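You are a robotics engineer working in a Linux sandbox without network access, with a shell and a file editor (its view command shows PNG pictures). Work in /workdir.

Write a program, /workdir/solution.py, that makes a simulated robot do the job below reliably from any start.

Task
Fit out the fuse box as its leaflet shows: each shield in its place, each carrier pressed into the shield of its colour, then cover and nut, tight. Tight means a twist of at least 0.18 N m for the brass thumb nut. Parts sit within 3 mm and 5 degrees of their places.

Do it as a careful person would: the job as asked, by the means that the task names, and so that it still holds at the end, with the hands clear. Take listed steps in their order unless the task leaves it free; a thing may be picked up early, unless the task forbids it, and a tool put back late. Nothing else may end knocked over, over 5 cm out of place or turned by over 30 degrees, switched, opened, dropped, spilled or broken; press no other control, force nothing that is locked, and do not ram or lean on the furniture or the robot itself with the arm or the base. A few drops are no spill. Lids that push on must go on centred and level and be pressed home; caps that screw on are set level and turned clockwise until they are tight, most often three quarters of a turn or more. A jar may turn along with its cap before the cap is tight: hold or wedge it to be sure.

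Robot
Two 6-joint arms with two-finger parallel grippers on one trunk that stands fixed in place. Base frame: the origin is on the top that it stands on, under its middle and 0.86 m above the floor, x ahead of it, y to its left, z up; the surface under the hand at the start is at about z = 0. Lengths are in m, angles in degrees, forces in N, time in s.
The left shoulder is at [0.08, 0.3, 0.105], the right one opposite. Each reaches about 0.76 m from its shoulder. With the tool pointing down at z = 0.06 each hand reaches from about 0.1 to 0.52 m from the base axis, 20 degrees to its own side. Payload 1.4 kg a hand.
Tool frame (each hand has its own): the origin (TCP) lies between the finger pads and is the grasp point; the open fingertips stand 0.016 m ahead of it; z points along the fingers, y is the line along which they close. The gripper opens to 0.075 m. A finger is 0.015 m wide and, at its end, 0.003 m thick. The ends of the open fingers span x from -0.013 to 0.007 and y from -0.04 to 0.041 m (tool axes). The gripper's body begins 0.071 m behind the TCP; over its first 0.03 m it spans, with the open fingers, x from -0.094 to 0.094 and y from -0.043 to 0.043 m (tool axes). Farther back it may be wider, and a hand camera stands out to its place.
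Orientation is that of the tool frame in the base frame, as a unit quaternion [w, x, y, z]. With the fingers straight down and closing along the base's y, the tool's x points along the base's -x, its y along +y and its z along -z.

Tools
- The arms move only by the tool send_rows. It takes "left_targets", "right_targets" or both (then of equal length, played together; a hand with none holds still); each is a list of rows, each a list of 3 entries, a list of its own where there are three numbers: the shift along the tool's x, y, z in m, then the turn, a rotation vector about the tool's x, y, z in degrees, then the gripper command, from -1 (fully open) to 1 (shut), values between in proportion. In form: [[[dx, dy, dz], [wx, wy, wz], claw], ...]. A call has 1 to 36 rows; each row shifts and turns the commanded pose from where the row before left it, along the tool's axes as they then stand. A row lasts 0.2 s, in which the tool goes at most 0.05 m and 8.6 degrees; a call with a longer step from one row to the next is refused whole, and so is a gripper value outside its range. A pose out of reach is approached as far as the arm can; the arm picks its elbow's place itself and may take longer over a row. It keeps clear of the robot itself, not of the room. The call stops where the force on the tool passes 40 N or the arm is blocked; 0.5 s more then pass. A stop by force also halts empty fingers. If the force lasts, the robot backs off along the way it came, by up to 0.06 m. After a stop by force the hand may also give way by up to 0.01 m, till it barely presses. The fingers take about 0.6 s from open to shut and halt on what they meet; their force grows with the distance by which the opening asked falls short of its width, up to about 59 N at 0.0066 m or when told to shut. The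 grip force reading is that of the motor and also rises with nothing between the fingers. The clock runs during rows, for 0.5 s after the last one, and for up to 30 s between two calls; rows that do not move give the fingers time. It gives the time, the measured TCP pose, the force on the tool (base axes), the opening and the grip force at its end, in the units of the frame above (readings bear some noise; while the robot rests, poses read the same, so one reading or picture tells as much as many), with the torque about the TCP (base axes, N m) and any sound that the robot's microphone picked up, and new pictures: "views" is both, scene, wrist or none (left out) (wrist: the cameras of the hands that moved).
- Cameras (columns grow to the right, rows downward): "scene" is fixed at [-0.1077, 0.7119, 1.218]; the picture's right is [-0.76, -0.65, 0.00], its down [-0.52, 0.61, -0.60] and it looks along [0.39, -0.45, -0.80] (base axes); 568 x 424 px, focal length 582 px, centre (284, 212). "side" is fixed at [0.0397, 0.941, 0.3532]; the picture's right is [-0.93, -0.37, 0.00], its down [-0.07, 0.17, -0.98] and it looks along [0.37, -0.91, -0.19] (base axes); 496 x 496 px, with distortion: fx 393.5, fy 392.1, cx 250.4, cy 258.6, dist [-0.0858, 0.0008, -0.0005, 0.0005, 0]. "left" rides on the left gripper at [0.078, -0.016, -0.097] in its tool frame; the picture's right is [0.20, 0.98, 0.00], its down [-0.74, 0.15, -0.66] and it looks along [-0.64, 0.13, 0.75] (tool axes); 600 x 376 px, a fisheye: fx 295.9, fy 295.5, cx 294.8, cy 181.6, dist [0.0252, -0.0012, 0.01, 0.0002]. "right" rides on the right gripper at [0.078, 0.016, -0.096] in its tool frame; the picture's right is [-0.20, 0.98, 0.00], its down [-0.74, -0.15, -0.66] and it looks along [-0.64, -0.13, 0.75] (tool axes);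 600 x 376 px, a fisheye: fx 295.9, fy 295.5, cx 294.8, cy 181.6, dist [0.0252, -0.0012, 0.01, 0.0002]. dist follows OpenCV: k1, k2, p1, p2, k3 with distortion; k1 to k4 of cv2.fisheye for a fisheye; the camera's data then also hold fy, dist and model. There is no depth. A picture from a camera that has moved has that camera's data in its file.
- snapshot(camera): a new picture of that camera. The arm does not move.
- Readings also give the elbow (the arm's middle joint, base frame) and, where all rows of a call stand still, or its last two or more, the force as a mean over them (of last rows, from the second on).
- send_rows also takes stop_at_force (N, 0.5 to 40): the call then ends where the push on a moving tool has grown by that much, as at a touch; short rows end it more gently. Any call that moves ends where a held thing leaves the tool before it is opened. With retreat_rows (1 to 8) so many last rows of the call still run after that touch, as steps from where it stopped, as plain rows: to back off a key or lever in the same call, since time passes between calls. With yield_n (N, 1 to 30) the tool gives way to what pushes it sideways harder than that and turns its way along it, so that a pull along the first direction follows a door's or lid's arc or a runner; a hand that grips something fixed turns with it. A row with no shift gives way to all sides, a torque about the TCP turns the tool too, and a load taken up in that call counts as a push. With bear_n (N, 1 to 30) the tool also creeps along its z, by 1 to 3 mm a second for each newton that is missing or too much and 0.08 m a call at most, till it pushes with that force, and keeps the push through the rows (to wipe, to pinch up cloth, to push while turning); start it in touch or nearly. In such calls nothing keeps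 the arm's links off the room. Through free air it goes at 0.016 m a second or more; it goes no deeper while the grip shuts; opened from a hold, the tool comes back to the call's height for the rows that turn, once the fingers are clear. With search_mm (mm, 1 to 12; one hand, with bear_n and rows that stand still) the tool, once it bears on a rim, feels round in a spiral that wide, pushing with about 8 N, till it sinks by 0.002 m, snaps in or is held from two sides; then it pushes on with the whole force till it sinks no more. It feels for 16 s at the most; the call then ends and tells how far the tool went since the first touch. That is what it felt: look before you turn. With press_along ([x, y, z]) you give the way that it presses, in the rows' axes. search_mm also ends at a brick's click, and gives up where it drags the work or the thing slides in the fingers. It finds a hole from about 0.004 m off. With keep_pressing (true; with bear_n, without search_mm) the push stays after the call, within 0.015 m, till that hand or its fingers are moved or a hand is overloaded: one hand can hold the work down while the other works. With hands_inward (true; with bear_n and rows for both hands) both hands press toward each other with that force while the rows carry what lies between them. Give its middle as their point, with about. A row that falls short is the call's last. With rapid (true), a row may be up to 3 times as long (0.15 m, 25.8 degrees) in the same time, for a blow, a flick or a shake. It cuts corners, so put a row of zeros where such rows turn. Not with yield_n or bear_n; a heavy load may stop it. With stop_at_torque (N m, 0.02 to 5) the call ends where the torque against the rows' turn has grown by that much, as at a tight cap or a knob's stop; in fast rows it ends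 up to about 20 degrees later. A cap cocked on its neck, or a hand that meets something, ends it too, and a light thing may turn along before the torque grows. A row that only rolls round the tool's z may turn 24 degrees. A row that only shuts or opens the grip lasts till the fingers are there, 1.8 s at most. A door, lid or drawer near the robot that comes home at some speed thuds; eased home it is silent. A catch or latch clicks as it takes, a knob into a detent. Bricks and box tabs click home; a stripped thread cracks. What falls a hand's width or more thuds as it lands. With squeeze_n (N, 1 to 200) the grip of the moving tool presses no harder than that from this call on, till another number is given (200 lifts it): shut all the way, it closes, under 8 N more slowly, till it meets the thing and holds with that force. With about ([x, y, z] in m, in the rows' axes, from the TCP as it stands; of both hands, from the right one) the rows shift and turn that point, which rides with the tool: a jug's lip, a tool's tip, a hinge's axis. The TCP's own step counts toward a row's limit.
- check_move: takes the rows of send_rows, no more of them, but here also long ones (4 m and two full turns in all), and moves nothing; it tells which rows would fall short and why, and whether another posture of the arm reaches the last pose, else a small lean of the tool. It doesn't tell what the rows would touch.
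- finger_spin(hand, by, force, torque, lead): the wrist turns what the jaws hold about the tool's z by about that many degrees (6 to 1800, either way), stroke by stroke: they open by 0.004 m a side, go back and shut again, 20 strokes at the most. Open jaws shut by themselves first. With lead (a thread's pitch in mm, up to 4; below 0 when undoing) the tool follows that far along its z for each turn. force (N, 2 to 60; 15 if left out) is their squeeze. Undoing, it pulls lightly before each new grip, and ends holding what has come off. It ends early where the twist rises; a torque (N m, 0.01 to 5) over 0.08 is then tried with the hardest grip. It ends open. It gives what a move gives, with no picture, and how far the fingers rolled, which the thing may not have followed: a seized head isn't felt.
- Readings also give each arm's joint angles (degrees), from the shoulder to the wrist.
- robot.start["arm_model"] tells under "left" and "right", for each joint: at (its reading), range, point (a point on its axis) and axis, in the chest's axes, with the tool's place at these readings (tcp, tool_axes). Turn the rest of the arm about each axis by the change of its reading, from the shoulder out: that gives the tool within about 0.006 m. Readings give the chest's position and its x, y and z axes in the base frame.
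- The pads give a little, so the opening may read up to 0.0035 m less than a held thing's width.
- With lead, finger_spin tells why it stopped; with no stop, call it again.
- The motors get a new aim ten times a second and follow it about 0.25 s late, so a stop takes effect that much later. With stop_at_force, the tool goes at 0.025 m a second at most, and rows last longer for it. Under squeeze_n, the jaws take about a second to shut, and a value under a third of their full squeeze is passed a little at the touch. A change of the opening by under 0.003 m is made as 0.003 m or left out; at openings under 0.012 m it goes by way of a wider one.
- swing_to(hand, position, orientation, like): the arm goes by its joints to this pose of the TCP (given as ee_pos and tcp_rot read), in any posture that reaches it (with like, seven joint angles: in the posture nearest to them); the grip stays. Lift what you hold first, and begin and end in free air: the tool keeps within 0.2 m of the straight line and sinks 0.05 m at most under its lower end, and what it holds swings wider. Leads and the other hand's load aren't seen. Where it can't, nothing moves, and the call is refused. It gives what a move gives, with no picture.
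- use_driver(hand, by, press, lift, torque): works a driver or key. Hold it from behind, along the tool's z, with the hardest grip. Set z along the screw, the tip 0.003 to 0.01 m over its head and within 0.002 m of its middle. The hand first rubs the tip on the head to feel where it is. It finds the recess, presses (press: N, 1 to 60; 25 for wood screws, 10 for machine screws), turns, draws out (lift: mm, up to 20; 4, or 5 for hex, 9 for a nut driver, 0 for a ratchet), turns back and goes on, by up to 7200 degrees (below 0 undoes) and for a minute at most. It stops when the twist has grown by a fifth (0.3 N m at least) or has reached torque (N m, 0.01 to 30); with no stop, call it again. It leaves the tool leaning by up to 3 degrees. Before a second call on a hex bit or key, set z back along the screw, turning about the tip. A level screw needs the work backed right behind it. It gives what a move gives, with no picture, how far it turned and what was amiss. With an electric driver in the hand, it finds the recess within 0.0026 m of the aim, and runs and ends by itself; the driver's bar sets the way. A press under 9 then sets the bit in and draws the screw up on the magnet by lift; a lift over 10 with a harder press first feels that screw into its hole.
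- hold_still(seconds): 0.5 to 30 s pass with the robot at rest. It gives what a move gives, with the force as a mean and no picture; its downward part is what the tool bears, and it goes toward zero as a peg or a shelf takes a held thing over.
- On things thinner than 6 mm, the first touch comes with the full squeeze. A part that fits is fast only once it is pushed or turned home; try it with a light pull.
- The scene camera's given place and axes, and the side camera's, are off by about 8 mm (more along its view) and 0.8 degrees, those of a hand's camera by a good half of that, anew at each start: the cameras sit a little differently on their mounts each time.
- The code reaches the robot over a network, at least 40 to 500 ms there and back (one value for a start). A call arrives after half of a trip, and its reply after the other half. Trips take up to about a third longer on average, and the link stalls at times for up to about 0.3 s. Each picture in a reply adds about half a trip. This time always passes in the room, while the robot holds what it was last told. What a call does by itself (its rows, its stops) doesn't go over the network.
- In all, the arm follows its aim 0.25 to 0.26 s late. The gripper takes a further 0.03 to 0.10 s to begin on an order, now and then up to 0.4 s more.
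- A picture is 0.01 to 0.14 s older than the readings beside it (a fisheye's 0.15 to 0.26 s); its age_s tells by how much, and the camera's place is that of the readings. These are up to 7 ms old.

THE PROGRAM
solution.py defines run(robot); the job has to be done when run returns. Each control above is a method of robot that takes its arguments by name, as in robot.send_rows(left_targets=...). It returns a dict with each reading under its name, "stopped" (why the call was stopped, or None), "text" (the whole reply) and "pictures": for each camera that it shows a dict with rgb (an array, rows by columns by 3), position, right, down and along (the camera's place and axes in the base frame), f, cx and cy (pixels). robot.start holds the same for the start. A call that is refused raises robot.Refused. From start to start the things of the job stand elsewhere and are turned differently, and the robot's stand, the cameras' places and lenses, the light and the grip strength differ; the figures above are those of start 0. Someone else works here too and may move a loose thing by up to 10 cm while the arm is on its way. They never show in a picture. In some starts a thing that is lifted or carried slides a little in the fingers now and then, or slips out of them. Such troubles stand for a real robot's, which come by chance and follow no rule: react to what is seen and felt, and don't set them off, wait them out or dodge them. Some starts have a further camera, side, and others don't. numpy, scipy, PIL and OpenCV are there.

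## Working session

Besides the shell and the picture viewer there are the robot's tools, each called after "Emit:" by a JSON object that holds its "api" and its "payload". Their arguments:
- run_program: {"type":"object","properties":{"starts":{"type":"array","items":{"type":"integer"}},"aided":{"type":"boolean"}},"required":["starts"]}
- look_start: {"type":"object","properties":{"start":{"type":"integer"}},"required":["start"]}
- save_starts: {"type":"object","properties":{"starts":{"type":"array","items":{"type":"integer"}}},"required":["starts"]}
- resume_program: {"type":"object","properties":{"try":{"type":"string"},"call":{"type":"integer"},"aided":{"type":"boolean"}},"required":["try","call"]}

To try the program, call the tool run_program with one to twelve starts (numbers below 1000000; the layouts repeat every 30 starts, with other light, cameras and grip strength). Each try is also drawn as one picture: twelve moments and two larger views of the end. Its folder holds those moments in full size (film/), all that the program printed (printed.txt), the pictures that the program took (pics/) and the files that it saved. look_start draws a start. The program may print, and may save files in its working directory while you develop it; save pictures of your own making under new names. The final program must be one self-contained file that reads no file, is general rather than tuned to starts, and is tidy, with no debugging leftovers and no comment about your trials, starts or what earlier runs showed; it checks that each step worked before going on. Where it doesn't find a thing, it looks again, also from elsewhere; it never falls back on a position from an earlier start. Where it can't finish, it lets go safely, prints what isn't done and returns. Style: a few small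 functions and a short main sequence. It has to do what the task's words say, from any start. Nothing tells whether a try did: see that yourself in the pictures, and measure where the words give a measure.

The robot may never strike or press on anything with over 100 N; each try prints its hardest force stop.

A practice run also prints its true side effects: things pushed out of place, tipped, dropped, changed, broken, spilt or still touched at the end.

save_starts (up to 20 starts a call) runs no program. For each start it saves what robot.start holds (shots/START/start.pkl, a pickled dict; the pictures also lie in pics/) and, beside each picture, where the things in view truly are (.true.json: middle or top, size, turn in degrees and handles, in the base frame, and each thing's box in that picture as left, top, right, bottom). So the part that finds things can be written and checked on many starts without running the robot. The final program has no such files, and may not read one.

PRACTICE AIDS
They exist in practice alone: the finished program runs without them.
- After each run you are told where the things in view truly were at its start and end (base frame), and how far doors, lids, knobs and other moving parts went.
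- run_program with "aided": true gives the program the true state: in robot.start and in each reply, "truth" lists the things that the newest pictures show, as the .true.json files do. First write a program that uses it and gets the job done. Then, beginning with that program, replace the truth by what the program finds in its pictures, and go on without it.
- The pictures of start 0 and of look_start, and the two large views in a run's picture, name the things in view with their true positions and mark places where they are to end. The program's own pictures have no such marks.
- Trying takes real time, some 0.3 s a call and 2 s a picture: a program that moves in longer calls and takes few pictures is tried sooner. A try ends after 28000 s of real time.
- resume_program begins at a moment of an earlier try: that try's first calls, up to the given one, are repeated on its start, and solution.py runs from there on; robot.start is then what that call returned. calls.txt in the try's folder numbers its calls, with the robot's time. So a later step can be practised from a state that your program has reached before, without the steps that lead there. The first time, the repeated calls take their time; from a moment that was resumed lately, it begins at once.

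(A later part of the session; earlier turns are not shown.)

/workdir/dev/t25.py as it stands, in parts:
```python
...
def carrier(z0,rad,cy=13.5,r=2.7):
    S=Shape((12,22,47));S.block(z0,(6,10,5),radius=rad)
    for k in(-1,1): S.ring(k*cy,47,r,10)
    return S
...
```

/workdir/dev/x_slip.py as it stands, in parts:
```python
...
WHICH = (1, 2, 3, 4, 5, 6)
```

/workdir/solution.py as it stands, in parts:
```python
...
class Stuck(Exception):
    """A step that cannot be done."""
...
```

```bash
cd /workdir/dev; cat src/f_steps.py src/g_fallen.py
```

```text
# ---------------------------------------------------------------- taking and setting down

Grip = namedtuple("Grip", "depth margin squeeze")
GRIPS = {SHIELD: Grip(6.5, 7, 25), CARRIER: Grip(15, 7, 50), COVER: Grip(22, 16, 20), NUT: Grip(9, 10.5, 35)}
SLIDES = [twist((x, 0, z, 0, pitch, 0)) for x, z, pitch in product((-4, 0, 4), (0, 4, 8), (-12, -6, 0, 6, 12))]
HELD = (2, 0.3, 2, 0.2, 1.5, 0.2)   # how far a held thing may lie from its guess
LOOSE = (5, 5, 3, 1.2, 1.2, 5)      # and one that stands loosely on its blades
NEAR = (3, 3, 1.5, 0.7, 0.7, 2)     # and one that was measured before
KNOWN = (0.5, 1, 0.5, 0.3, 0.3, 0.5)    # and one that was measured from nearly the same posture


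def facing(arm, shape, pose):
    """The round nut's pose turned as suits the arm; any other thing's as it is."""
    return flat(*pose[:3, 3], {"left": -90, "right": 165}[arm.side]) if shape is NUT else pose


def holding(arm, shape, *places):
    """The tool's pose on such a thing, with the least tilt that reaches all the places; else None."""
    tilts, spare = range(0, 16, 2), 0
    if arm.side == "right" and shape is CARRIER:    # the last way takes the wrist near to its limit
        tilts, spare = range(0, 28, 2), 4
    if arm.side == "right" and shape is NUT:        # it lies near the shoulder, so the hand leans away from that
        tilts = range(-15, 16, 5)
    for tilt in tilts:
        grips = [shift(z=shape.size[2] - GRIPS[shape].depth) @ pointing_down(180 * (arm.side == "right"), tried)
                 @ shift(z=-TIP) for tried in (tilt, tilt - spare)]
        if all(arm.reaches(shift(z=up) @ level(facing(arm, shape, place)) @ grip)
               for place, up, grip in product(places, (0, 34), grips)):
            return grips[0]
    return None


def squared(grasp):
    """A thing's pose in the tool's frame once the fingers have centred and squared it."""
    askew = np.cross(grasp[:3, :3] @ np.round(grasp[1, :3]), (0, 1, 0))
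    return shift(grasp[0, 3], 0, grasp[2, 3]) @ turn(*np.degrees(askew)) @ shift(*-grasp[:3, 3]) @ grasp


class Bench:
    """The two arms, what is known of the things, and the handling that all steps share."""

    def __init__(self, robot):
        self.arms = self.left, self.right = Arm(robot, "left"), Arm(robot, "right")
        self.things, self.spots, self.claimed = [], [], []
        self.base = self.room = None

    def look_round(self):
        self.things = survey(self.arms)
        self.spots = [thing.pose for thing in self.things if thing.shape is SHIELD]
        self.right.wait_at(np.clip(min((spot[1, 3] for spot in self.spots), default=0) - 200, -320, -250))
        self.base = self.claim(BASE)
        self.room = room_boxes(self.things)

    def claim(self, shape, colour=""):
        """Such a thing that no step has had yet, the one nearest to the left shoulder."""
        free = [thing for thing in self.things
                if (thing.shape, thing.colour) == (shape, colour) and thing not in self.claimed]
        if not free:
            free = [Thing(shape, colour, shift(280, 200 if shape in (BASE, COVER) else -150))]
            self.find(free[0])
            self.things += free
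        self.claimed.append(min(free, key=lambda thing: apart(thing.pose, shift(*self.left.points[0]))))
        return self.claimed[-1]

    def outlooks(self, near):
        """Yields a view from over that pose, then from each lookout, nearest first, then from beside each."""
        lookouts = sorted(((arm, lookout) for arm in self.arms for lookout in LOOKOUTS[arm.side]),
                          key=lambda pair: apart(shift(*pair[1][:2]), near))
        arm = self.nearer(near)
        poses = [(arm, flat(*near[:2, 3], 135, -50 if arm is self.left else 10) @ pointing_down())]
        poses += [(arm, shift(x + 30 * k, y, z + 15 * k) @ pointing_down(yaw - 20 * k, tilt))
                  for k in (0, 1) for arm, (x, y, z, yaw, tilt) in lookouts]
        return self.views(poses)

    def nearer(self, pose):
        return self.left if pose[1, 3] > -50 else self.right

    def views(self, poses):
        """Yields a view from each of the arms' poses that there is a way to."""
        for arm, pose in poses:
            arm.opening = arm.opening if arm.load else OPEN
            with suppress(Stuck):
                self.go(arm, pose, exact=False)
                yield self.look(arm)

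    def find(self, thing):
        """Looks for a thing that is not where it was."""
        if self.base and thing in self.base.parts:
            thing = self.base
        if thing.shape is CARRIER:
            return find_carrier(self, thing)
        shapes = (SHIELD, CARRIER) if thing.shape is SHIELD else [thing.whole()]
        kinds = [(shape, floor) for shape in shapes for floor in shape.floors]
        for view in self.outlooks(thing.pose):
            found = [seen.fit.pose for seen in sightings(view, kinds, FINE) if self.could_be(thing, seen)]
            note('find', thing, [p[:3, 3] for p in found])  # DEV
            if found:
                thing.pose = level(min(found, key=lambda pose: apart(pose, thing.pose)))
                for part, seat in thing.parts.items():
                    part.pose = thing.pose @ seat
                return
        raise Stuck(f"the {thing} is nowhere to be seen")

    def could_be(self, thing, seen):
        """Whether a sighting is like the thing, stands on something, and is not that of its twin."""
        pose = seen.fit.pose
        if (seen.shape.name, seen.colour) != (thing.shape.name, thing.colour) or seen.fit.score < 0.5:
            return False
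        if thing.shape is not BASE and (pose[2, 3] > 20) != within(*between(self.base.pose, pose)[:2], 122, 66):
            return False
        return not any(other is not thing and other.shape is thing.shape and apart(other.pose, pose) < 15
                       for other in self.things)

    def go(self, arm, pose, exact=True):
        """Parks the other arm, and takes this one to the pose."""
        for other in self.arms:
            if other is not arm:
                other.park()
        arm.travel(pose, exact=exact)

    def around(self, thing):
        return [(other.shape, other.pose) for other in self.things
                if other is not thing and other not in thing.parts and apart(other.pose, thing.pose) < 170]

    def refit(self, view, thing, doubt, span=0, least=0.4):
        """Measures a thing anew where it is expected to stand."""
        view.blockers = self.around(thing)
        guess = level(thing.pose) if slant(thing.pose) < 4 else thing.pose
        fit = view.fit(thing.whole(), guess, doubt, span, (-2, 0, 2))
        note('   ', thing, '%.2f' % fit.score, fit.count, between(thing.pose, fit.pose))  # DEV
        show(view, thing.whole(), fit.pose)  # DEV
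        if fit.score >= least:
            thing.pose = fit.pose
        elif fit.count > 30 or doubt is not KNOWN:      # what is known and hidden stays as it was
            raise Amiss(f"the {thing} is not where it should be", thing)

    def look(self, arm):
        """A view through the hand's camera; it also tells how a held thing lies in the fingers now."""
        view, thing = arm.look(), arm.load
        if thing:
            thing.pose = arm.pose() @ squared(arm.grasp)
            view.blockers = self.around(thing)
            fits = [view.fit(thing.shape, thing.pose, HELD, 8)]
            fits += [view.fit(thing.shape, arm.pose() @ slide @ squared(arm.grasp), HELD) for slide in SLIDES]
            fit = max(fits, key=lambda fit: fit.score + 0.15 * (fit is fits[0]))
            note('    held', thing, '%.2f' % fit.score, 'SLID' * (fit is not fits[0]), between(thing.pose, fit.pose))  # DEV
            show(view, thing.shape, fit.pose)  # DEV
            thing.pose, arm.grasp = fit.pose, inv(arm.pose()) @ fit.pose
            view.blockers = [(thing.shape, thing.pose)]
            view.mask_fingers()
        return view

    def take(self, arm, thing, place):
        """Grips the thing in a way that also reaches the place."""
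        grip = holding(arm, thing.shape, thing.pose, place)
        if grip is None:
            raise Stuck(f"the {thing} is out of reach")
        thing.pose = facing(arm, thing.shape, thing.pose)
        self.seize(arm, thing, grip)

    def seize(self, arm, thing, grip):
        """Comes down round the thing, and shuts the fingers with the tool at the grip's pose on it."""
        (depth, margin, squeeze), width = GRIPS[thing.shape], thing.shape.girth(inv(grip))

        def over(height):
            tool = stance(thing.pose) @ grip
            return shift(*height * ((0, 0, 1) - tool[2, 1] * tool[:3, 1])) @ tool

        note('take', thing, arm.side, 'tilt %.0f' % slant(over(0) @ pointing_down()), thing.pose[:3, 3])  # DEV
        arm.opening = width + margin
        self.go(arm, over(depth + 18))
        for span, least, heights in (12, 0.4, (depth + 12, depth + 7)), (5, 0.33, (depth + 3, depth / 2, 0)):
            self.refit(self.look(arm), thing, LOOSE if thing.shape is CARRIER else FINE, span, least)
            for height in heights:
                arm.steer(over(height))
                if (arm.pose() - arm.goal)[2, 3] > 6:
                    arm.rise(25)
                    raise Amiss(f"something is in the way to the {thing}", thing)
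        arm.grip(0, squeeze_n=squeeze)
        note('   width %.1f' % arm.width)  # DEV
        if abs(arm.width + 0.6 - width) > 3.5:
            arm.grip(width + margin)
            raise Amiss(f"the fingers did not close well on the {thing}", thing)
        arm.load, arm.grasp, arm.source = thing, inv(arm.pose()) @ thing.pose, stance(thing.pose)

    def line_up(self, arm, anchor, seat, rim, doubt=NEAR):
        """Brings the held thing straight over its seat on the anchor, to just above the rim that it has to pass."""
        above, thing = level(anchor.pose) @ seat @ shift(z=rim + 18) @ inv(arm.grasp), arm.load
        if not arm.reaches(above):
            self.set_down(arm, arm.source)
            raise Amiss(f"the {thing} has slid in the fingers", thing)
        arm.rise(30)
        self.go(arm, above)
        for span, least, heights in (12, 0.42, (13, 8)), (5, 0.3, (4.5, 2)):
            self.refit(self.look(arm), anchor, doubt, span, least)
            note('   rel', between(anchor.pose @ seat, arm.load.pose), true_rel(arm.load, anchor, seat))  # DEV
            for height in heights:
                self.lower(arm, anchor.pose @ seat, rim + height)

    def lower(self, arm, place, height):
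        arm.steer(place @ shift(z=height) @ inv(arm.grasp))

    def height(self, arm, place):
        note('   down', between(place, arm.pose() @ arm.grasp), arm.force, sounds())  # DEV
        return between(place, arm.pose() @ arm.grasp)[2]

    def check_sunk(self, arm, place, height):
        """Raises Amiss unless the held thing has come down to that height over its place."""
        if self.height(arm, place) > height or arm.force[2] > 18:
            raise Amiss(f"the {arm.load} is caught on an edge")

    def settle(self, arm, place, aside, height):
        """Sets the held thing on the deck; while it rests above that height, on a rib, it is tried to either side."""
        for attempt, side in enumerate((0, 1, -1, 0)):
            tried = place @ shift(*np.multiply(side, aside))
            if attempt:
                arm.rise(9)
                self.lower(arm, tried, 6)
            self.lower(arm, tried, 0)
            arm.press(3)
            if self.height(arm, place) < height:
                break
        self.check_sunk(arm, place, 2.8)
        self.let_go(arm)

    def let_go(self, arm):
        thing, arm.load = arm.load, None
        thing.pose = arm.pose() @ arm.grasp
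        arm.grip(thing.shape.girth(arm.grasp) + GRIPS[thing.shape].margin)
        arm.rise(25)

    def set_down(self, arm, place):
        """Sets the held thing on a bare place."""
        arm.rise(30)
        self.go(arm, shift(z=28) @ place @ inv(arm.grasp))
        self.look(arm)
        for height in (22, 16, 10, 4):
            arm.steer(shift(z=height) @ place @ inv(arm.grasp))
        arm.press(2)
        self.let_go(arm)

    def plug(self, arm, shield):
        """Puts the held carrier's blades into the shield."""
        self.line_up(arm, shield, np.eye(4), 12)
        self.lower(arm, shield.pose, 3)
        self.check_sunk(arm, shield.pose, 7)

    def last_way(self):
        """The last way's shield and its seat."""
        return max(self.base.parts.items(), key=lambda pair: pair[1][0, 3])

    def pass_on(self, thing):
        """The right hand leaves the thing within the left one's reach: a carrier in the last way, else in the tray."""
        arm = self.right
        if thing.shape is CARRIER:
            shield, seat = self.last_way()
            if not arm.load:
                self.take(arm, thing, shield.pose)
            self.plug(arm, shield)
            if thing.colour != shield.colour:       # only the way's own colour meets its clip
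                self.lower(arm, shield.pose, SEATED + 2)
            self.let_go(arm)
            shield.pose = self.base.pose @ seat     # back to the left hand's measure of it
            thing.pose = shield.pose @ shift(z=CLIPPED if thing.colour == shield.colour else SEATED)
            return
        spots = [facing(arm, thing.shape, spot) for spot in self.spots
                 if all(apart(spot, other.pose) > 45 for other in self.things)
                 and all(holding(hand, thing.shape, spot) is not None for hand in self.arms)]
        if not spots:
            raise Stuck(f"there is no free spot to hand the {thing} over")
        spot = min(spots, key=lambda spot: spot[0, 3])
        if not arm.load:
            self.take(arm, thing, spot)
        self.set_down(arm, spot)

    def fetch(self, thing, place):
        """Gets the thing into the left hand."""
        if thing.shape is CARRIER and slant(thing.pose) > FALLEN and not (self.left.load or self.right.load):
            pick_up(self, thing, place)
        if not self.left.load:
            crowded = thing.pose[1, 3] < self.right.parking[1, 3] + 175
            if self.right.load or crowded or holding(self.left, thing.shape, thing.pose, place) is None:
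                self.pass_on(thing)
            self.take(self.left, thing, place)

    def persist(self, step, *things):
        """Runs a step till it works, and looks again for whatever goes missing in it."""
        lost, troubles = None, []
        while len(troubles) < 8 and max(map(troubles.count, troubles), default=0) < 4:
            try:
                if self.left.load and self.left.load.shape is COVER:        # it hides what has to be measured anew
                    self.set_down(self.left, self.left.source)
                if lost:
                    self.find(lost)
                    lost = None
                return step(self, *things)
            except Amiss as trouble:
                print(f"Trying again: {trouble}.")
                note('AMISS', trouble)  # DEV
                lost = trouble.lost or lost
                troubles.append(str(trouble))
        raise Stuck(f"the {things[0]} would not go into its place")

    def withdraw(self):
        for arm in self.arms:
            try:
                if arm.load:
                    self.set_down(arm, arm.source)
                arm.park()
            except (Amiss, Stuck, arm.robot.Refused) as trouble:
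                print(f"While withdrawing: {trouble}.")


# ---------------------------------------------------------------- a carrier that has fallen over

BARE = bare_carrier_shape()
MIDDLE = shift(z=34)        # of a carrier's body
BODY = np.array(list(product((-8, 0, 8), (-18, -9, 0, 9, 18), (25, 34, 43))))
CORNERS = list(product((0, 1), repeat=3))
TUMBLES = [turn(z=yaw) @ turn(x=roll) @ turn(y=pitch) @ inv(MIDDLE)
           for roll, yaws, pitches in ((0, 180, 16), (45, 360, 4), (90, 90, 4))
           for yaw in range(0, yaws, 15) for pitch in np.arange(pitches) * 360 / pitches]


def tinted(view, colour):
    """Where the view has that colour."""
    red, green, blue = np.moveaxis(view.rgb, 2, 0)
    return np.float32(view.free) * {
        "red": (red > 1.9 * green) & (red > 50), "yellow": (green > 2.2 * blue) & (green > 0.68 * red) & (red > 60),
        "blue": (blue > 1.25 * green) & (blue > 25), "white": (blue > 0.72 * red) & (red > 0.8 * blue) & (red > 70)}[colour]


def patches(view, tint, base):
    """The places of the patches of the tint, at the height of a carrier that lies there."""
    x, y = np.meshgrid(*(view.pose[:2, 3] + 160 * view.pose[:2, 2])[:, None] + np.arange(-200, 200, 2))
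    along, across, _ = np.moveaxis(apply(inv(base.pose), np.dstack([x, y, 0 * x])), 2, 0)
    places = np.dstack([x, y, 23 + DECK * within(along, across + 14, 130, 60)])
    share = sample(tint, view.project(np.eye(4), places))
    excess = cv2.GaussianBlur(share, (0, 0), 4.5) - cv2.GaussianBlur(share, (0, 0), 14)
    return places[(excess == cv2.dilate(excess, np.ones((9, 9)))) & (excess > 0.2) & within(x - 290, y - 20, 210, 330)]


def rate(views, tints, pose, doubt, spans):
    """Fits a carrier to each view in turn, and tells how well its edges and colour agree with them, and its pose."""
    for span in spans:
        ratings = []
        for view, tint in zip(views, tints):
            fit = view.fit(BARE, pose, [doubt] * 6, span)
            seen = view.in_sight(fit.pose, BODY)
            share = sample(tint, view.project(fit.pose, BODY)[None])[0][seen].sum() / max(seen.sum(), 25)
            discord = norm(between(pose @ MIDDLE, fit.pose @ MIDDLE)) / 12
            ratings.append(fit.score * share * min(1, fit.count / 55) / (1 + discord ** 2))
            pose = fit.pose if fit.score > 0.3 else pose
    return np.mean(ratings), pose


def guesses(view, tint, place):
    """The likeliest poses of a carrier that lies at that place in any way, and their ratings."""
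    poses = view.sweep(BARE, [shift(*place) @ tumble for tumble in TUMBLES], 15)[:24]
    return sorted((rate([view], [tint], pose, 8, (0, 0)) for pose in poses), key=lambda pair: -pair[0])


def gap(boxes, points):
    """How far the points stay out of the boxes; below zero, how deep they are in."""
    return np.maximum(boxes[:, 0] - points[:, None], points[:, None] - boxes[:, 1]).max(2).min()


def leeway(bench, carrier, points):
    """How far the points stay from the table and from all things but the carrier."""
    return min(points[:, 2].min(), *(gap(other.shape.boxes, apply(inv(other.pose), points))
                                     for other in bench.things if other is not carrier))


def inspect(bench, carrier, guess):
    """Looks at a guessed carrier from three sides, and tells the best rating of a pose there, and that pose."""
    arm, middle = bench.nearer(guess), guess @ MIDDLE
    poses = [flat(*middle[:2, 3], 122, yaw) @ shift(x=-35) @ pointing_down() for yaw in (0, -70, 70, -35, 35, -105)]
    for pose in poses:
        pose[:2, 3] = np.clip(pose[:2, 3], (150, bench.right.parking[1, 3] + 20), (400, 310))
    poses = [(arm, pose) for pose in poses if (pose @ arm.mount)[1, 3] > bench.right.parking[1, 3]]
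    views = list(islice(bench.views(poses), 3))
    tints, found = [tinted(view, carrier.colour) for view in views], []
    for k, (view, tint) in enumerate(zip(views, tints), 1):
        for place in patches(view, tint, bench.base):
            if apart(shift(*place), middle) < 45:
                found += [rate(views[k:] + views[:k], tints[k:] + tints[:k], pose, 3, (21, 6, 0))
                          for _, pose in guesses(view, tint, place)[:10]]
    found = [pair for pair in found if leeway(bench, carrier, apply(pair[1], BODY)) > -3]
    rating, pose = max(found, key=lambda pair: pair[0], default=(0, guess))
    along, across = between(bench.base.pose, pose @ MIDDLE)[:2]
    if carrier.colour == "white" and within(along, across + 52, 122, 16):       # the label's print fits almost any pose
        rating -= 0.15
    note('inspect', carrier, guess[:3, 3], '-> %.2f' % rating, (pose @ shift(z=23.5))[:3, 3], 'slant %.0f' % slant(pose), true_of(carrier, pose))  # DEV
    for view in views: show(view, BARE, view.fit(BARE, pose, [3] * 6, 6).pose)  # DEV
    return rating, pose


def find_carrier(bench, carrier):
    """Finds a carrier however it lies. The longer the search lasts, the poorer a match will do."""
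    known = [other.pose @ MIDDLE for other in bench.things if other is not carrier and str(other) == str(carrier)]
    best = 0, None
    for count, view in enumerate(bench.outlooks(carrier.pose)):
        tint = tinted(view, carrier.colour)
        found = [guesses(view, tint, place)[0] for place in patches(view, tint, bench.base)]
        note('find', carrier, ['%.2f %s' % (r, (p @ MIDDLE)[:3, 3]) for r, p in found if r > 0.3])  # DEV
        for guess in best_first((rating - apart(pose, carrier.pose) / 500, pose) for rating, pose in found if rating > 0.35):
            if all(apart(guess @ MIDDLE, place) > 20 for place in known):
                known.append(guess @ MIDDLE)
                best = max(best, inspect(bench, carrier, guess), key=lambda pair: pair[0])
            if best[0] > 0.42:
                break
        if best[0] > max(0.3, 0.42 - 0.02 * count):
            carrier.pose = best[1]
            return
    raise Stuck(f"the {carrier} is nowhere to be seen")


def room_boxes(things):
    """What the palm keeps out of: the trays, the racks, and whatever stands beyond them."""
    (x, y), (rack_x, rack_y) = (np.mean([thing.pose[:2, 3] for thing in things if thing.shape is shape], 0)
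                                for shape in (SHIELD, CARRIER))
    return np.array([[(0, -500, -50), (700, 500, 14)], [(rack_x - 170, rack_y - 70, 0), (rack_x + 130, rack_y + 70, 28)],
                     [(x + 175, -500, 0), (700, 500, 100)], [(0, -700, 0), (700, y - 300, 200)]])


def merit(bench, carrier, tool, width):
    """How good a pose of the open hand is: clear of everything, and but little tilted."""
    fingers = np.linspace(FINGER[[0, 1, 2, 3]], FINGER[[7, 6, 8, 8]], 6).reshape(-1, 3) + (0, width / 2, 0)
    fingers, palm = apply(tool, np.vstack([fingers, fingers * (1, -1, 1)])), apply(tool, PALM)
    return (min(3, leeway(bench, carrier, fingers), leeway(bench, carrier, palm) - 6, gap(bench.room, palm) - 6)
            - (slant(tool @ pointing_down()) / 70) ** 2)


def best_move(bench, carrier, pose, places):
    """The merit, arm, grip and place of the best way from the pose to one of the places, each with its bonus."""
    moves = []
    for side, pitch in product(range(0, 360, 90), range(0, 360, 6)):
        grip = MIDDLE @ turn(z=side) @ turn(y=pitch) @ shift(z=2 - TIP)
        width = CARRIER.girth(inv(grip)) + GRIPS[CARRIER].margin
        for arm in bench.arms:
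            if slant(pose @ grip @ pointing_down()) < 60 and arm.reaches(pose @ grip, shift(z=35) @ pose @ grip):
                first = merit(bench, carrier, pose @ grip, width)
                moves += [(first + merit(bench, carrier, place @ grip, width) + bonus, arm, grip, place)
                          for bonus, hands, place in places if arm in hands and first > -12
                          and slant(place @ grip @ pointing_down()) < hands[arm]]
    moves.sort(key=lambda move: -move[0])
    return next((move for move in moves for _, arm, grip, place in [move]
                 if arm.reaches(place @ grip, shift(z=40) @ place @ grip)), (-100, None, None, None))


def pick_up(bench, carrier, seat):
    """Gets a fallen carrier into a hand that can stand it up: the left in its seat, or the right in the last way.

    If no grip does, it is first laid in the empty tray as suits the right hand, or tipped over toward that."""
    either, flips = dict.fromkeys(bench.arms, 45), [shift(z=SEATED + 2) @ turn(z=yaw) for yaw in (0, 180)]
    ways = [(4, hands, level(way) @ flip) for flip in flips
            for hands, way in (({bench.left: 20}, seat), ({bench.right: 66}, bench.last_way()[0].pose))]
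    x, y = np.mean([spot[:2, 3] for spot in bench.spots], 0)
    places = []
    for dx, yaw in product((-30, 30), (-60, -45, -30, 135, 150, 165)):
        for bonus, tipped in (2, turn()), (0, turn(y=40)), (0, turn(z=50)), (0, turn(z=-50)):
            lying = flat(x + dx, y, 0, yaw) @ turn(y=90) @ tipped @ inv(MIDDLE)
            lying = shift(z=TRAY - apply(lying, CARRIER.boxes[0].T[np.arange(3), CORNERS])[:, 2].min()) @ lying
            onward = best_move(bench, carrier, lying, ways)[0] - 10 if bonus else onward
            places += [(bonus + onward, either, lying @ turn(z=flip)) for flip in (0, 180)]
    for _ in range(4):
        score, arm, grip, place = best_move(bench, carrier, carrier.pose, ways + places)
        if arm is None:
            break
        note('move', carrier, '%.1f' % score, arm.side, 'tilts %.0f %.0f' % (slant(carrier.pose @ grip @ pointing_down()), slant(place @ grip @ pointing_down())), 'to', place[:3, 3], 'slant %.0f' % slant(place))  # DEV
        if slant(place) < FALLEN and heading(inv(seat) @ place) ** 2 > 90 ** 2:
            carrier.pose, grip = carrier.pose @ turn(z=180), turn(z=180) @ grip
        bench.seize(arm, carrier, grip)
        if slant(place) < FALLEN:
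            return
        bench.set_down(arm, place)
        find_carrier(bench, carrier)
    raise Stuck(f"the {carrier} has fallen where no hand can stand it up")
```

```bash
cd /workdir/dev; cat src/h_job.py; cat x_slip.py; cat harness.py; cat build.sh
```

```text
# ---------------------------------------------------------------- the steps of the leaflet

NUT_SEAT = shift(z=COVER.size[2])
NUT_WIDTH = 25
PITCH = 1       # of the stud's thread


def is_at(thing, place, height):
    return apart(thing.pose, place) < 4.5 and between(place, thing.pose)[2] < height


def check_seated(bench, thing, seat, most):
    """Looks whether a thing that was just let go sits level in its seat on the base."""
    view = bench.look(bench.left)
    bench.refit(view, thing, (3, 3, 3, 3, 3, 3), 8, 0.3)
    bench.refit(view, bench.base, KNOWN, 0, 0.25)
    offset = inv(bench.base.pose @ seat) @ thing.pose
    note('PLACED', thing, between(np.eye(4), offset), true_rel(thing, bench.base, seat))  # DEV
    if slant(offset) > 3.5 or not is_at(thing, bench.base.pose @ seat, most):
        raise Amiss(f"the {thing} does not sit in its place")
    bench.base.parts[thing] = seat


def fit_shield(bench, shield, x):
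    arm, base = bench.left, bench.base
    bench.fetch(shield, base.pose @ shift(x=x))
    bench.line_up(arm, base, shift(x=x + 0.8), 4)
    bench.settle(arm, base.pose @ shift(x=x + 0.8), (2, 0), 0.7)
    check_seated(bench, shield, shift(x=x), 3)


def push_home(arm):
    """Pushes straight down, slowly and firmly, and tells whether a clip was heard to snap."""
    reply = arm.slide(*[(0, 0, -down) for down in np.arange(2, 36, 1.5)], stop_at_force=27)
    return "snap" in str(reply.get("heard"))


def press_top(bench, carrier, shield):
    """A carrier that jammed in the grip is free to right itself under the shut fingertips."""
    arm = bench.left
    above = shift(z=GRIPS[CARRIER].depth) @ level(shield.pose) @ holding(arm, CARRIER, shield.pose)
    arm.steer(shift(z=12) @ above)
    arm.grip(0)
    arm.steer(shift(z=5) @ above)
    snapped = push_home(arm)
    note('   pressed', between(shield.pose, arm.pose() @ shift(z=TIP + CARRIER.size[2]) @ pointing_down()), arm.force, snapped)  # DEV
    arm.rise(25)
    arm.grip(OPEN)
    if not snapped:
        bench.refit(bench.look(arm), carrier, (1, 1, 4, 1, 1, 1), 10, 0.3)
        if not is_at(carrier, shield.pose, SEATED + 3):
            raise Amiss(f"the {carrier} is not home")


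def fit_carrier(bench, carrier, shield):
    arm = bench.left
    bench.fetch(carrier, shield.pose)
    if not is_at(carrier, shield.pose, 7):          # one that is in its clip would lift the base if pulled
        bench.plug(arm, shield)
    snapped = push_home(arm)
    note('   pushed', between(shield.pose, arm.pose() @ arm.grasp), arm.force, snapped)  # DEV
    bench.let_go(arm)
    carrier.pose = shield.pose @ shift(z=SEATED)
    if not snapped:
        press_top(bench, carrier, shield)
    note('PLACED', carrier, between(shield.pose, carrier.pose))  # DEV
    bench.base.parts[carrier] = bench.base.parts[shield] @ shift(z=SEATED)


def fit_cover(bench, cover):
    arm, base, seat = bench.left, bench.base, np.eye(4)
    arm.opening = OPEN                              # the cover will hide most of the base, so that is measured first
    bench.go(arm, level(base.pose) @ shift(z=82) @ pointing_down())
    bench.refit(bench.look(arm), base, NEAR, 12)
    bench.fetch(cover, base.pose)
    bench.line_up(arm, base, seat, 38, KNOWN)
    place = base.pose @ shift(y=-0.4)
    for height in (34, 28, 23, 19, 15, 12, 6):
        bench.lower(arm, place, height)
        bench.check_sunk(arm, place, height + 4)
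    bench.settle(arm, place, (0, -1), 2)
    check_seated(bench, cover, seat, 2.5)


def start_nut(bench, nut):
    """Sets the nut on the stud and turns it till a light pull shows that the thread has taken it."""
    arm, base = bench.left, bench.base
    bench.fetch(nut, base.pose @ NUT_SEAT)
    bench.line_up(arm, base, NUT_SEAT, 7.5)
    seat = level(base.pose) @ NUT_SEAT
    bench.lower(arm, seat, 6)
    arm.press(3)
    arm.renew_command()
    note('   set', between(seat, arm.pose() @ arm.grasp), arm.force)  # DEV
    arm.follow([seat @ flat(0, 0, 5.5, -yaw) @ inv(arm.grasp) for yaw in range(5, 41, 5)])
    before = arm.pose()[2, 3]  # DEV
    arm.slide((0, 0, 4), (0, 0, 8))
    note('   pull', arm.pose()[2, 3] - before, arm.force)  # DEV
    if arm.force[2] > -4.5:
        raise Amiss("the thread has not taken the nut")
    arm.slide((0, 0, -4), (0, 0, -7))
    arm.load, base.parts[nut] = None, NUT_SEAT @ shift(z=6)


class Wrench:
    """Turns the nut with the left wrist. The readings err differently at each yaw, so the nut's place is kept for each."""

    def __init__(self, bench, nut):
        self.bench, self.nut, self.arm = bench, nut, bench.left
        self.seat = level(bench.base.pose) @ NUT_SEAT
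        self.height = between(NUT_SEAT, bench.base.parts[nut])[2]
        self.arm.grip(NUT_WIDTH + GRIPS[NUT].margin)
        self.yaws, self.places = np.linspace(-45, 135, 4), np.zeros((4, 2))
        if apart(self.arm.pose(), self.seat) > 12:
            bench.go(self.arm, shift(z=15) @ self.tool(0))
        last = next((yaw for yaw in (-45, -30, -15) if self.arm.clears(self.arc(yaw - 8, 20))), 0)
        first = next((yaw for yaw in (135, 105, 75) if self.arm.clears(self.arc(yaw + 8, 20))), 45)
        self.yaws = np.linspace(last, first, 4)
        for k, yaw in enumerate(self.yaws):
            self.places[k:] += self.drift(yaw, 3, 8 if k else 15)
        note('   strokes', self.yaws, self.places.ravel())  # DEV

    def tool(self, yaw):
        x, y = (np.interp(yaw, self.yaws, values) for values in self.places.T)
        return self.seat @ flat(x, y, self.height / 2 + 5, yaw) @ pointing_down() @ shift(z=-TIP)

    def yaw(self):
        return heading(inv(self.seat) @ self.arm.pose() @ pointing_down())

    def arc(self, last, step, sink=0):
        shares = np.linspace(0, 1, int(np.clip(abs(self.yaw() - last) / step, 0, 35)) + 2)[1:]
        return [shift(z=-sink * share) @ self.tool(self.yaw() + share * (last - self.yaw())) for share in shares]

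    def drift(self, yaw, doubt, span):
        """Turns the open hand to that yaw, and tells how far the nut shows from its place there."""
        self.arm.follow(self.arc(yaw, 20), rapid=True)
        self.arm.steer(self.arm.goal)
        self.nut.pose = expected = self.tool(yaw) @ shift(z=TIP + 5 - self.height / 2) @ pointing_down()
        self.bench.refit(self.bench.look(self.arm), self.nut, (doubt, doubt, 0.1, 0.3, 0.3, 1), span, 0.3)
        return (inv(self.seat) @ (self.nut.pose - expected))[:2, 3]

    def stroke(self, torque):
        """Gives the nut one turn of the wrist, and tells whether it resisted with that torque."""
        arm, opening = self.arm, NUT_WIDTH + GRIPS[NUT].margin
        drift = self.drift(self.yaws[-1], 1.5, 6)
        self.places += drift
        if norm(drift) > 0.7:
            arm.steer(self.tool(self.yaws[-1]))
        arm.grip(0, squeeze_n=200)
        if abs(arm.width - NUT_WIDTH) > 3.5:
            arm.grip(opening)
            raise Amiss("the fingers did not close well on the nut", self.nut)
        reply = arm.follow(self.arc(self.yaws[0], 5, 1.5), stop_at_torque=torque)
        self.height = max(0, self.height - PITCH * (self.yaws[-1] - self.yaw()) / 360)
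        self.bench.base.parts[self.nut] = NUT_SEAT @ shift(z=self.height)
        note('   stroke %.1f %.2f' % (self.height, torque), drift, bool(reply["stopped"]), reply["left_moment"], arm.force, '%.0f' % self.yaw(), reply.get("heard"), true_rel(self.nut, self.bench.base, NUT_SEAT))  # DEV
        arm.grip(opening)
        if reply["stopped"]:
            arm.renew_command()
        return "torque" in (reply["stopped"] or "")


def fit_nut(bench, nut):
    """The nut is tight once it is down on the cover and has stopped two strokes running."""
    if nut not in bench.base.parts:
        start_nut(bench, nut)
    wrench, stops, torque = Wrench(bench, nut), 0, 0.32
    for _ in range(int(3400 / np.ptp(wrench.yaws))):
        stops = stops + 1 if wrench.stroke(torque) else 0
        if stops >= 2 and wrench.height < 2:
            bench.left.rise(30)
            return
        if wrench.height == 0:                      # N m; a weak grip may slip before the higher torques
            torque = max(0.22, torque - 0.025)
    raise Amiss("the nut is not tight")


def run(robot):
    bench = Bench(robot)
    to_do = [f"{part} {way}" for part in ("shield", "carrier") for way in range(1, 7)] + ["cover", "nut"]
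    try:
        bench.look_round()
        save_state('survey', bench)  # DEV
        shields = []
        for way, (colour, x) in enumerate(WAYS, 1):
            shields.append(bench.claim(SHIELD, colour))
            bench.persist(fit_shield, shields[-1], x)
            to_do.remove(f"shield {way}")
        save_state('shields', bench)  # DEV
        for way in (3, 2, 1, 5, 4, 6):      # no carrier on the camera's side of the next one, where that can be helped
            bench.persist(fit_carrier, bench.claim(CARRIER, WAYS[way - 1][0]), shields[way - 1])
            to_do.remove(f"carrier {way}")
        save_state('carriers', bench)  # DEV
        for name, shape, step in ("cover", COVER, fit_cover), ("nut", NUT, fit_nut):
            bench.persist(step, bench.claim(shape))
            to_do.remove(name)
            save_state(name, bench)  # DEV
    except (Amiss, Stuck, robot.Refused) as trouble:
        print(f"Stopped: {trouble}.")
    bench.withdraw()
    print("Not done: " + ", ".join(to_do) + "." if to_do else "The fuse box is fitted out.")

_travel = Arm.travel
PLAN = {}
def _slipping(arm, goal, height=CLEAR, exact=True):
    thing = arm.load
    if not (thing and PLAN.get(thing) == arm.side):
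        return _travel(arm, goal, height, exact)
    del PLAN[thing]
    for lean in range(0, 45, 4):
        poses = arm.plan([arm.raised(p, lean, CLEAR) for p in (arm.pose(), goal)], 35)
        if poses: break
    k = int(np.clip(RNG.choice([2, 3, 4, RNG.integers(2, len(poses)), RNG.integers(2, len(poses))]), 1, len(poses) - 2))
    rows = arm.rows(poses[:k + 3])
    for row in rows[arm.side + '_targets'][k:]: row[2] = -0.7
    arm.note(arm.robot.send_rows(**rows))
    arm.command = poses[:k + 3][-1]
    note('DROP', thing, arm.side)
    arm.grip(0)
Arm.travel = _slipping


def run(robot):
    global RNG
    RNG = np.random.default_rng(int(_os.getcwd().split('start')[-1]))
    bench = Bench(robot)
    bench.look_round()
    save_state('survey', bench)
    shields = {}
    for way in WHICH:
        colour, x = WAYS[way - 1]
        shields[way] = bench.claim(SHIELD, colour)
        bench.persist(fit_shield, shields[way], x)
    save_state('shields', bench)
    for way in (3, 2, 1, 5, 4, 6):
        if way not in WHICH: continue
        try:
            thing = bench.claim(CARRIER, WAYS[way - 1][0])
            PLAN[thing] = RNG.choice(['left', 'right']) if way < 6 else 'right'
            bench.persist(fit_carrier, thing, shields[way])
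            note('RESULT ok', way)
            save_state('way%d' % way, bench)
        except (Amiss, Stuck, robot.Refused) as trouble:
            note('RESULT failed', way, trouble)
            break
    bench.withdraw()
WHICH = (1, 2, 3, 4, 5, 6)

# practice only: records every call of the robot
import pickle as _pickle, time as _time, traceback as _tb, io as _io, os as _os
np.set_printoptions(precision=1,suppress=True,linewidth=200)
class Recorder:
    def __init__(s,robot):
        s._r=robot;s.start=robot.start;s.Refused=robot.Refused;s.log=[('start',{},robot.start)];s.truth={}
    def __getattr__(s,name):
        f=getattr(s._r,name)
        def call(**k):
            r=f(**k);s.log.append((name,k,r));return r
        return call
    def save(s):
        out=[]
        for name,k,r in s.log:
            r=dict(r)
            if name!='start': r['pictures']={c:{a:b for a,b in p.items() if a!='rgb'} for c,p in r.get('pictures',{}).items()}
            out.append((name,k,r))
        _pickle.dump(out,open('log.pkl','wb'))
def save_state(name,obj):
    class P(_pickle.Pickler):
        def persistent_id(s,o):
            if isinstance(o,Shape): return NAMES.get(o)
            if isinstance(o,Recorder): return 'robot'
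            if isinstance(o,type) and o.__name__ in globals() and globals()[o.__name__] is o and o.__module__==Shape.__module__: return 'class '+o.__name__
    P(open(name+'.state','wb')).dump(obj);note('state',name,'after call',len(REC.log)-1)
def load_state(path,robot):
    class U(_pickle.Unpickler):
        def persistent_load(s,k):
            return robot if k=='robot' else globals()[k[6:]] if k.startswith('class ') else {n:S for S,n in NAMES.items()}[k]
    return U(open('/workdir/runs/'+path+'.state','rb')).load()
def note(*a):
    with open('notes.txt','a') as f: print('[%d]'%(len(REC.log)-1),*a,file=f)
_main=run
def run(robot):
    global REC
    REC=rec=Recorder(robot);t=_time.time()
    try: _main(rec)
    except Exception: _tb.print_exc()
    finally: rec.save();print('calls',len(rec.log),'cpu',round(_time.process_time()),'real',round(_time.time()-t))
def show(view,S,T):
    if not hasattr(view,'dev'):
        view.dev=cv2.resize((255*(view.rgb.clip(0,255)/255.)**0.7).astype(np.uint8),None,fx=2,fy=2,interpolation=cv2.INTER_CUBIC)[...,::-1].copy();view.n=len(REC.log)-1
    for u in (view.outline(S,T)[1]+0.5)*2-0.5: cv2.circle(view.dev,tuple(np.rint(u*16).astype(int)),13,(0,255,0),-1,cv2.LINE_AA,4)
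    cv2.imwrite('v%03d.jpg'%view.n,view.dev)
def true_rel(thing,anchor,seat):
    for n,k,r in REC.log[::-1]:
        t=[t for t in r.get('truth',[]) if t['name'].endswith('base')]
        if t: base=flat(t[0]['centre'][0]*1000,t[0]['centre'][1]*1000,36,t[0]['yaw'])@shift(y=13.4);break
    else: return ''
    if anchor.shape is SHIELD: seat=shift(x=min((x for _,x in WAYS),key=lambda x:apart(base@shift(x=x),anchor.pose)))
    r=[r for n,k,r in REC.log if r.get('truth')][-1]
    c=[np.r_[between(base@seat,flat(t['centre'][0]*1000,t['centre'][1]*1000,t['foot_top_z'][0]*1000,t.get('yaw',0)))[[0,1,2,5]],t['tilt']] for t in r['truth'] if t['name'].endswith(NAMES[thing.shape]) and t['name'].startswith(thing.colour)]
    return 'TRUE %s'%min(c,key=lambda v:norm(v[:2])) if c else 'TRUE unseen'
SKIP={'stopped','text','time','pictures','truth','arm_model','chest position','chest axes'}
def sounds():
    r=REC.log[-1][2]
    return [k+': '+str(v) for k,v in r.items() if k not in SKIP and not k.startswith(('left_','right_')) and 'joints allow' not in k]
def true_of(thing,pose):
    for n,k,r in REC.log[::-1][:8]:
        c=[(norm(1000*np.array(t['centre'][:2])-pose[:2,3]),np.round(1000*np.array(t['centre'])),t['tilt']) for t in r.get('truth',[]) if t['name'].endswith(thing.shape.name) and t['name'].startswith(thing.colour)]
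        if c: return 'TRUE %s tilt %s'%min(c,key=lambda v:v[0])[1:]
    return ''
#!/bin/sh
# build.sh [experiment.py] : library -> dev/sol.py ; practice program -> solution.py
cd /workdir/dev
cat src/*.py | grep -v '# DEV$' > sol.py
cat src/*.py $1 harness.py > ../solution.py
```

```bash
cd /workdir/dev; python - <<'E'
import re
p='src/g_fallen.py';s=open(p).read()
s=s.replace("""        if best[0] > max(0.3, 0.42 - 0.02 * count):
            carrier.pose = best[1]
            return
    raise Stuck(f"the {carrier} is nowhere to be seen")
""","""        if best[0] > max(0.3, 0.42 - 0.02 * count):
            carrier.pose = best[1]
            return
    raise Stuck(f"the {carrier} is nowhere to be seen")
""")
open(p,'w').write(s)
p='x_slip.py';s=open(p).read()
s=s.replace("""    for way in (3, 2, 1, 5, 4, 6):
        if way not in WHICH: continue
""","""    for way in (3, 2, 1, 5, 4, 6)[:COUNT]:
""").replace("WHICH = (1, 2, 3, 4, 5, 6)","WHICH = (1, 2, 3, 4, 5, 6)\nCOUNT = 3")
open(p,'w').write(s)
E
./build.sh x_slip.py; cd ..; python -c "import ast;ast.parse(open('solution.py').read())"
```

```text
(no output)
```

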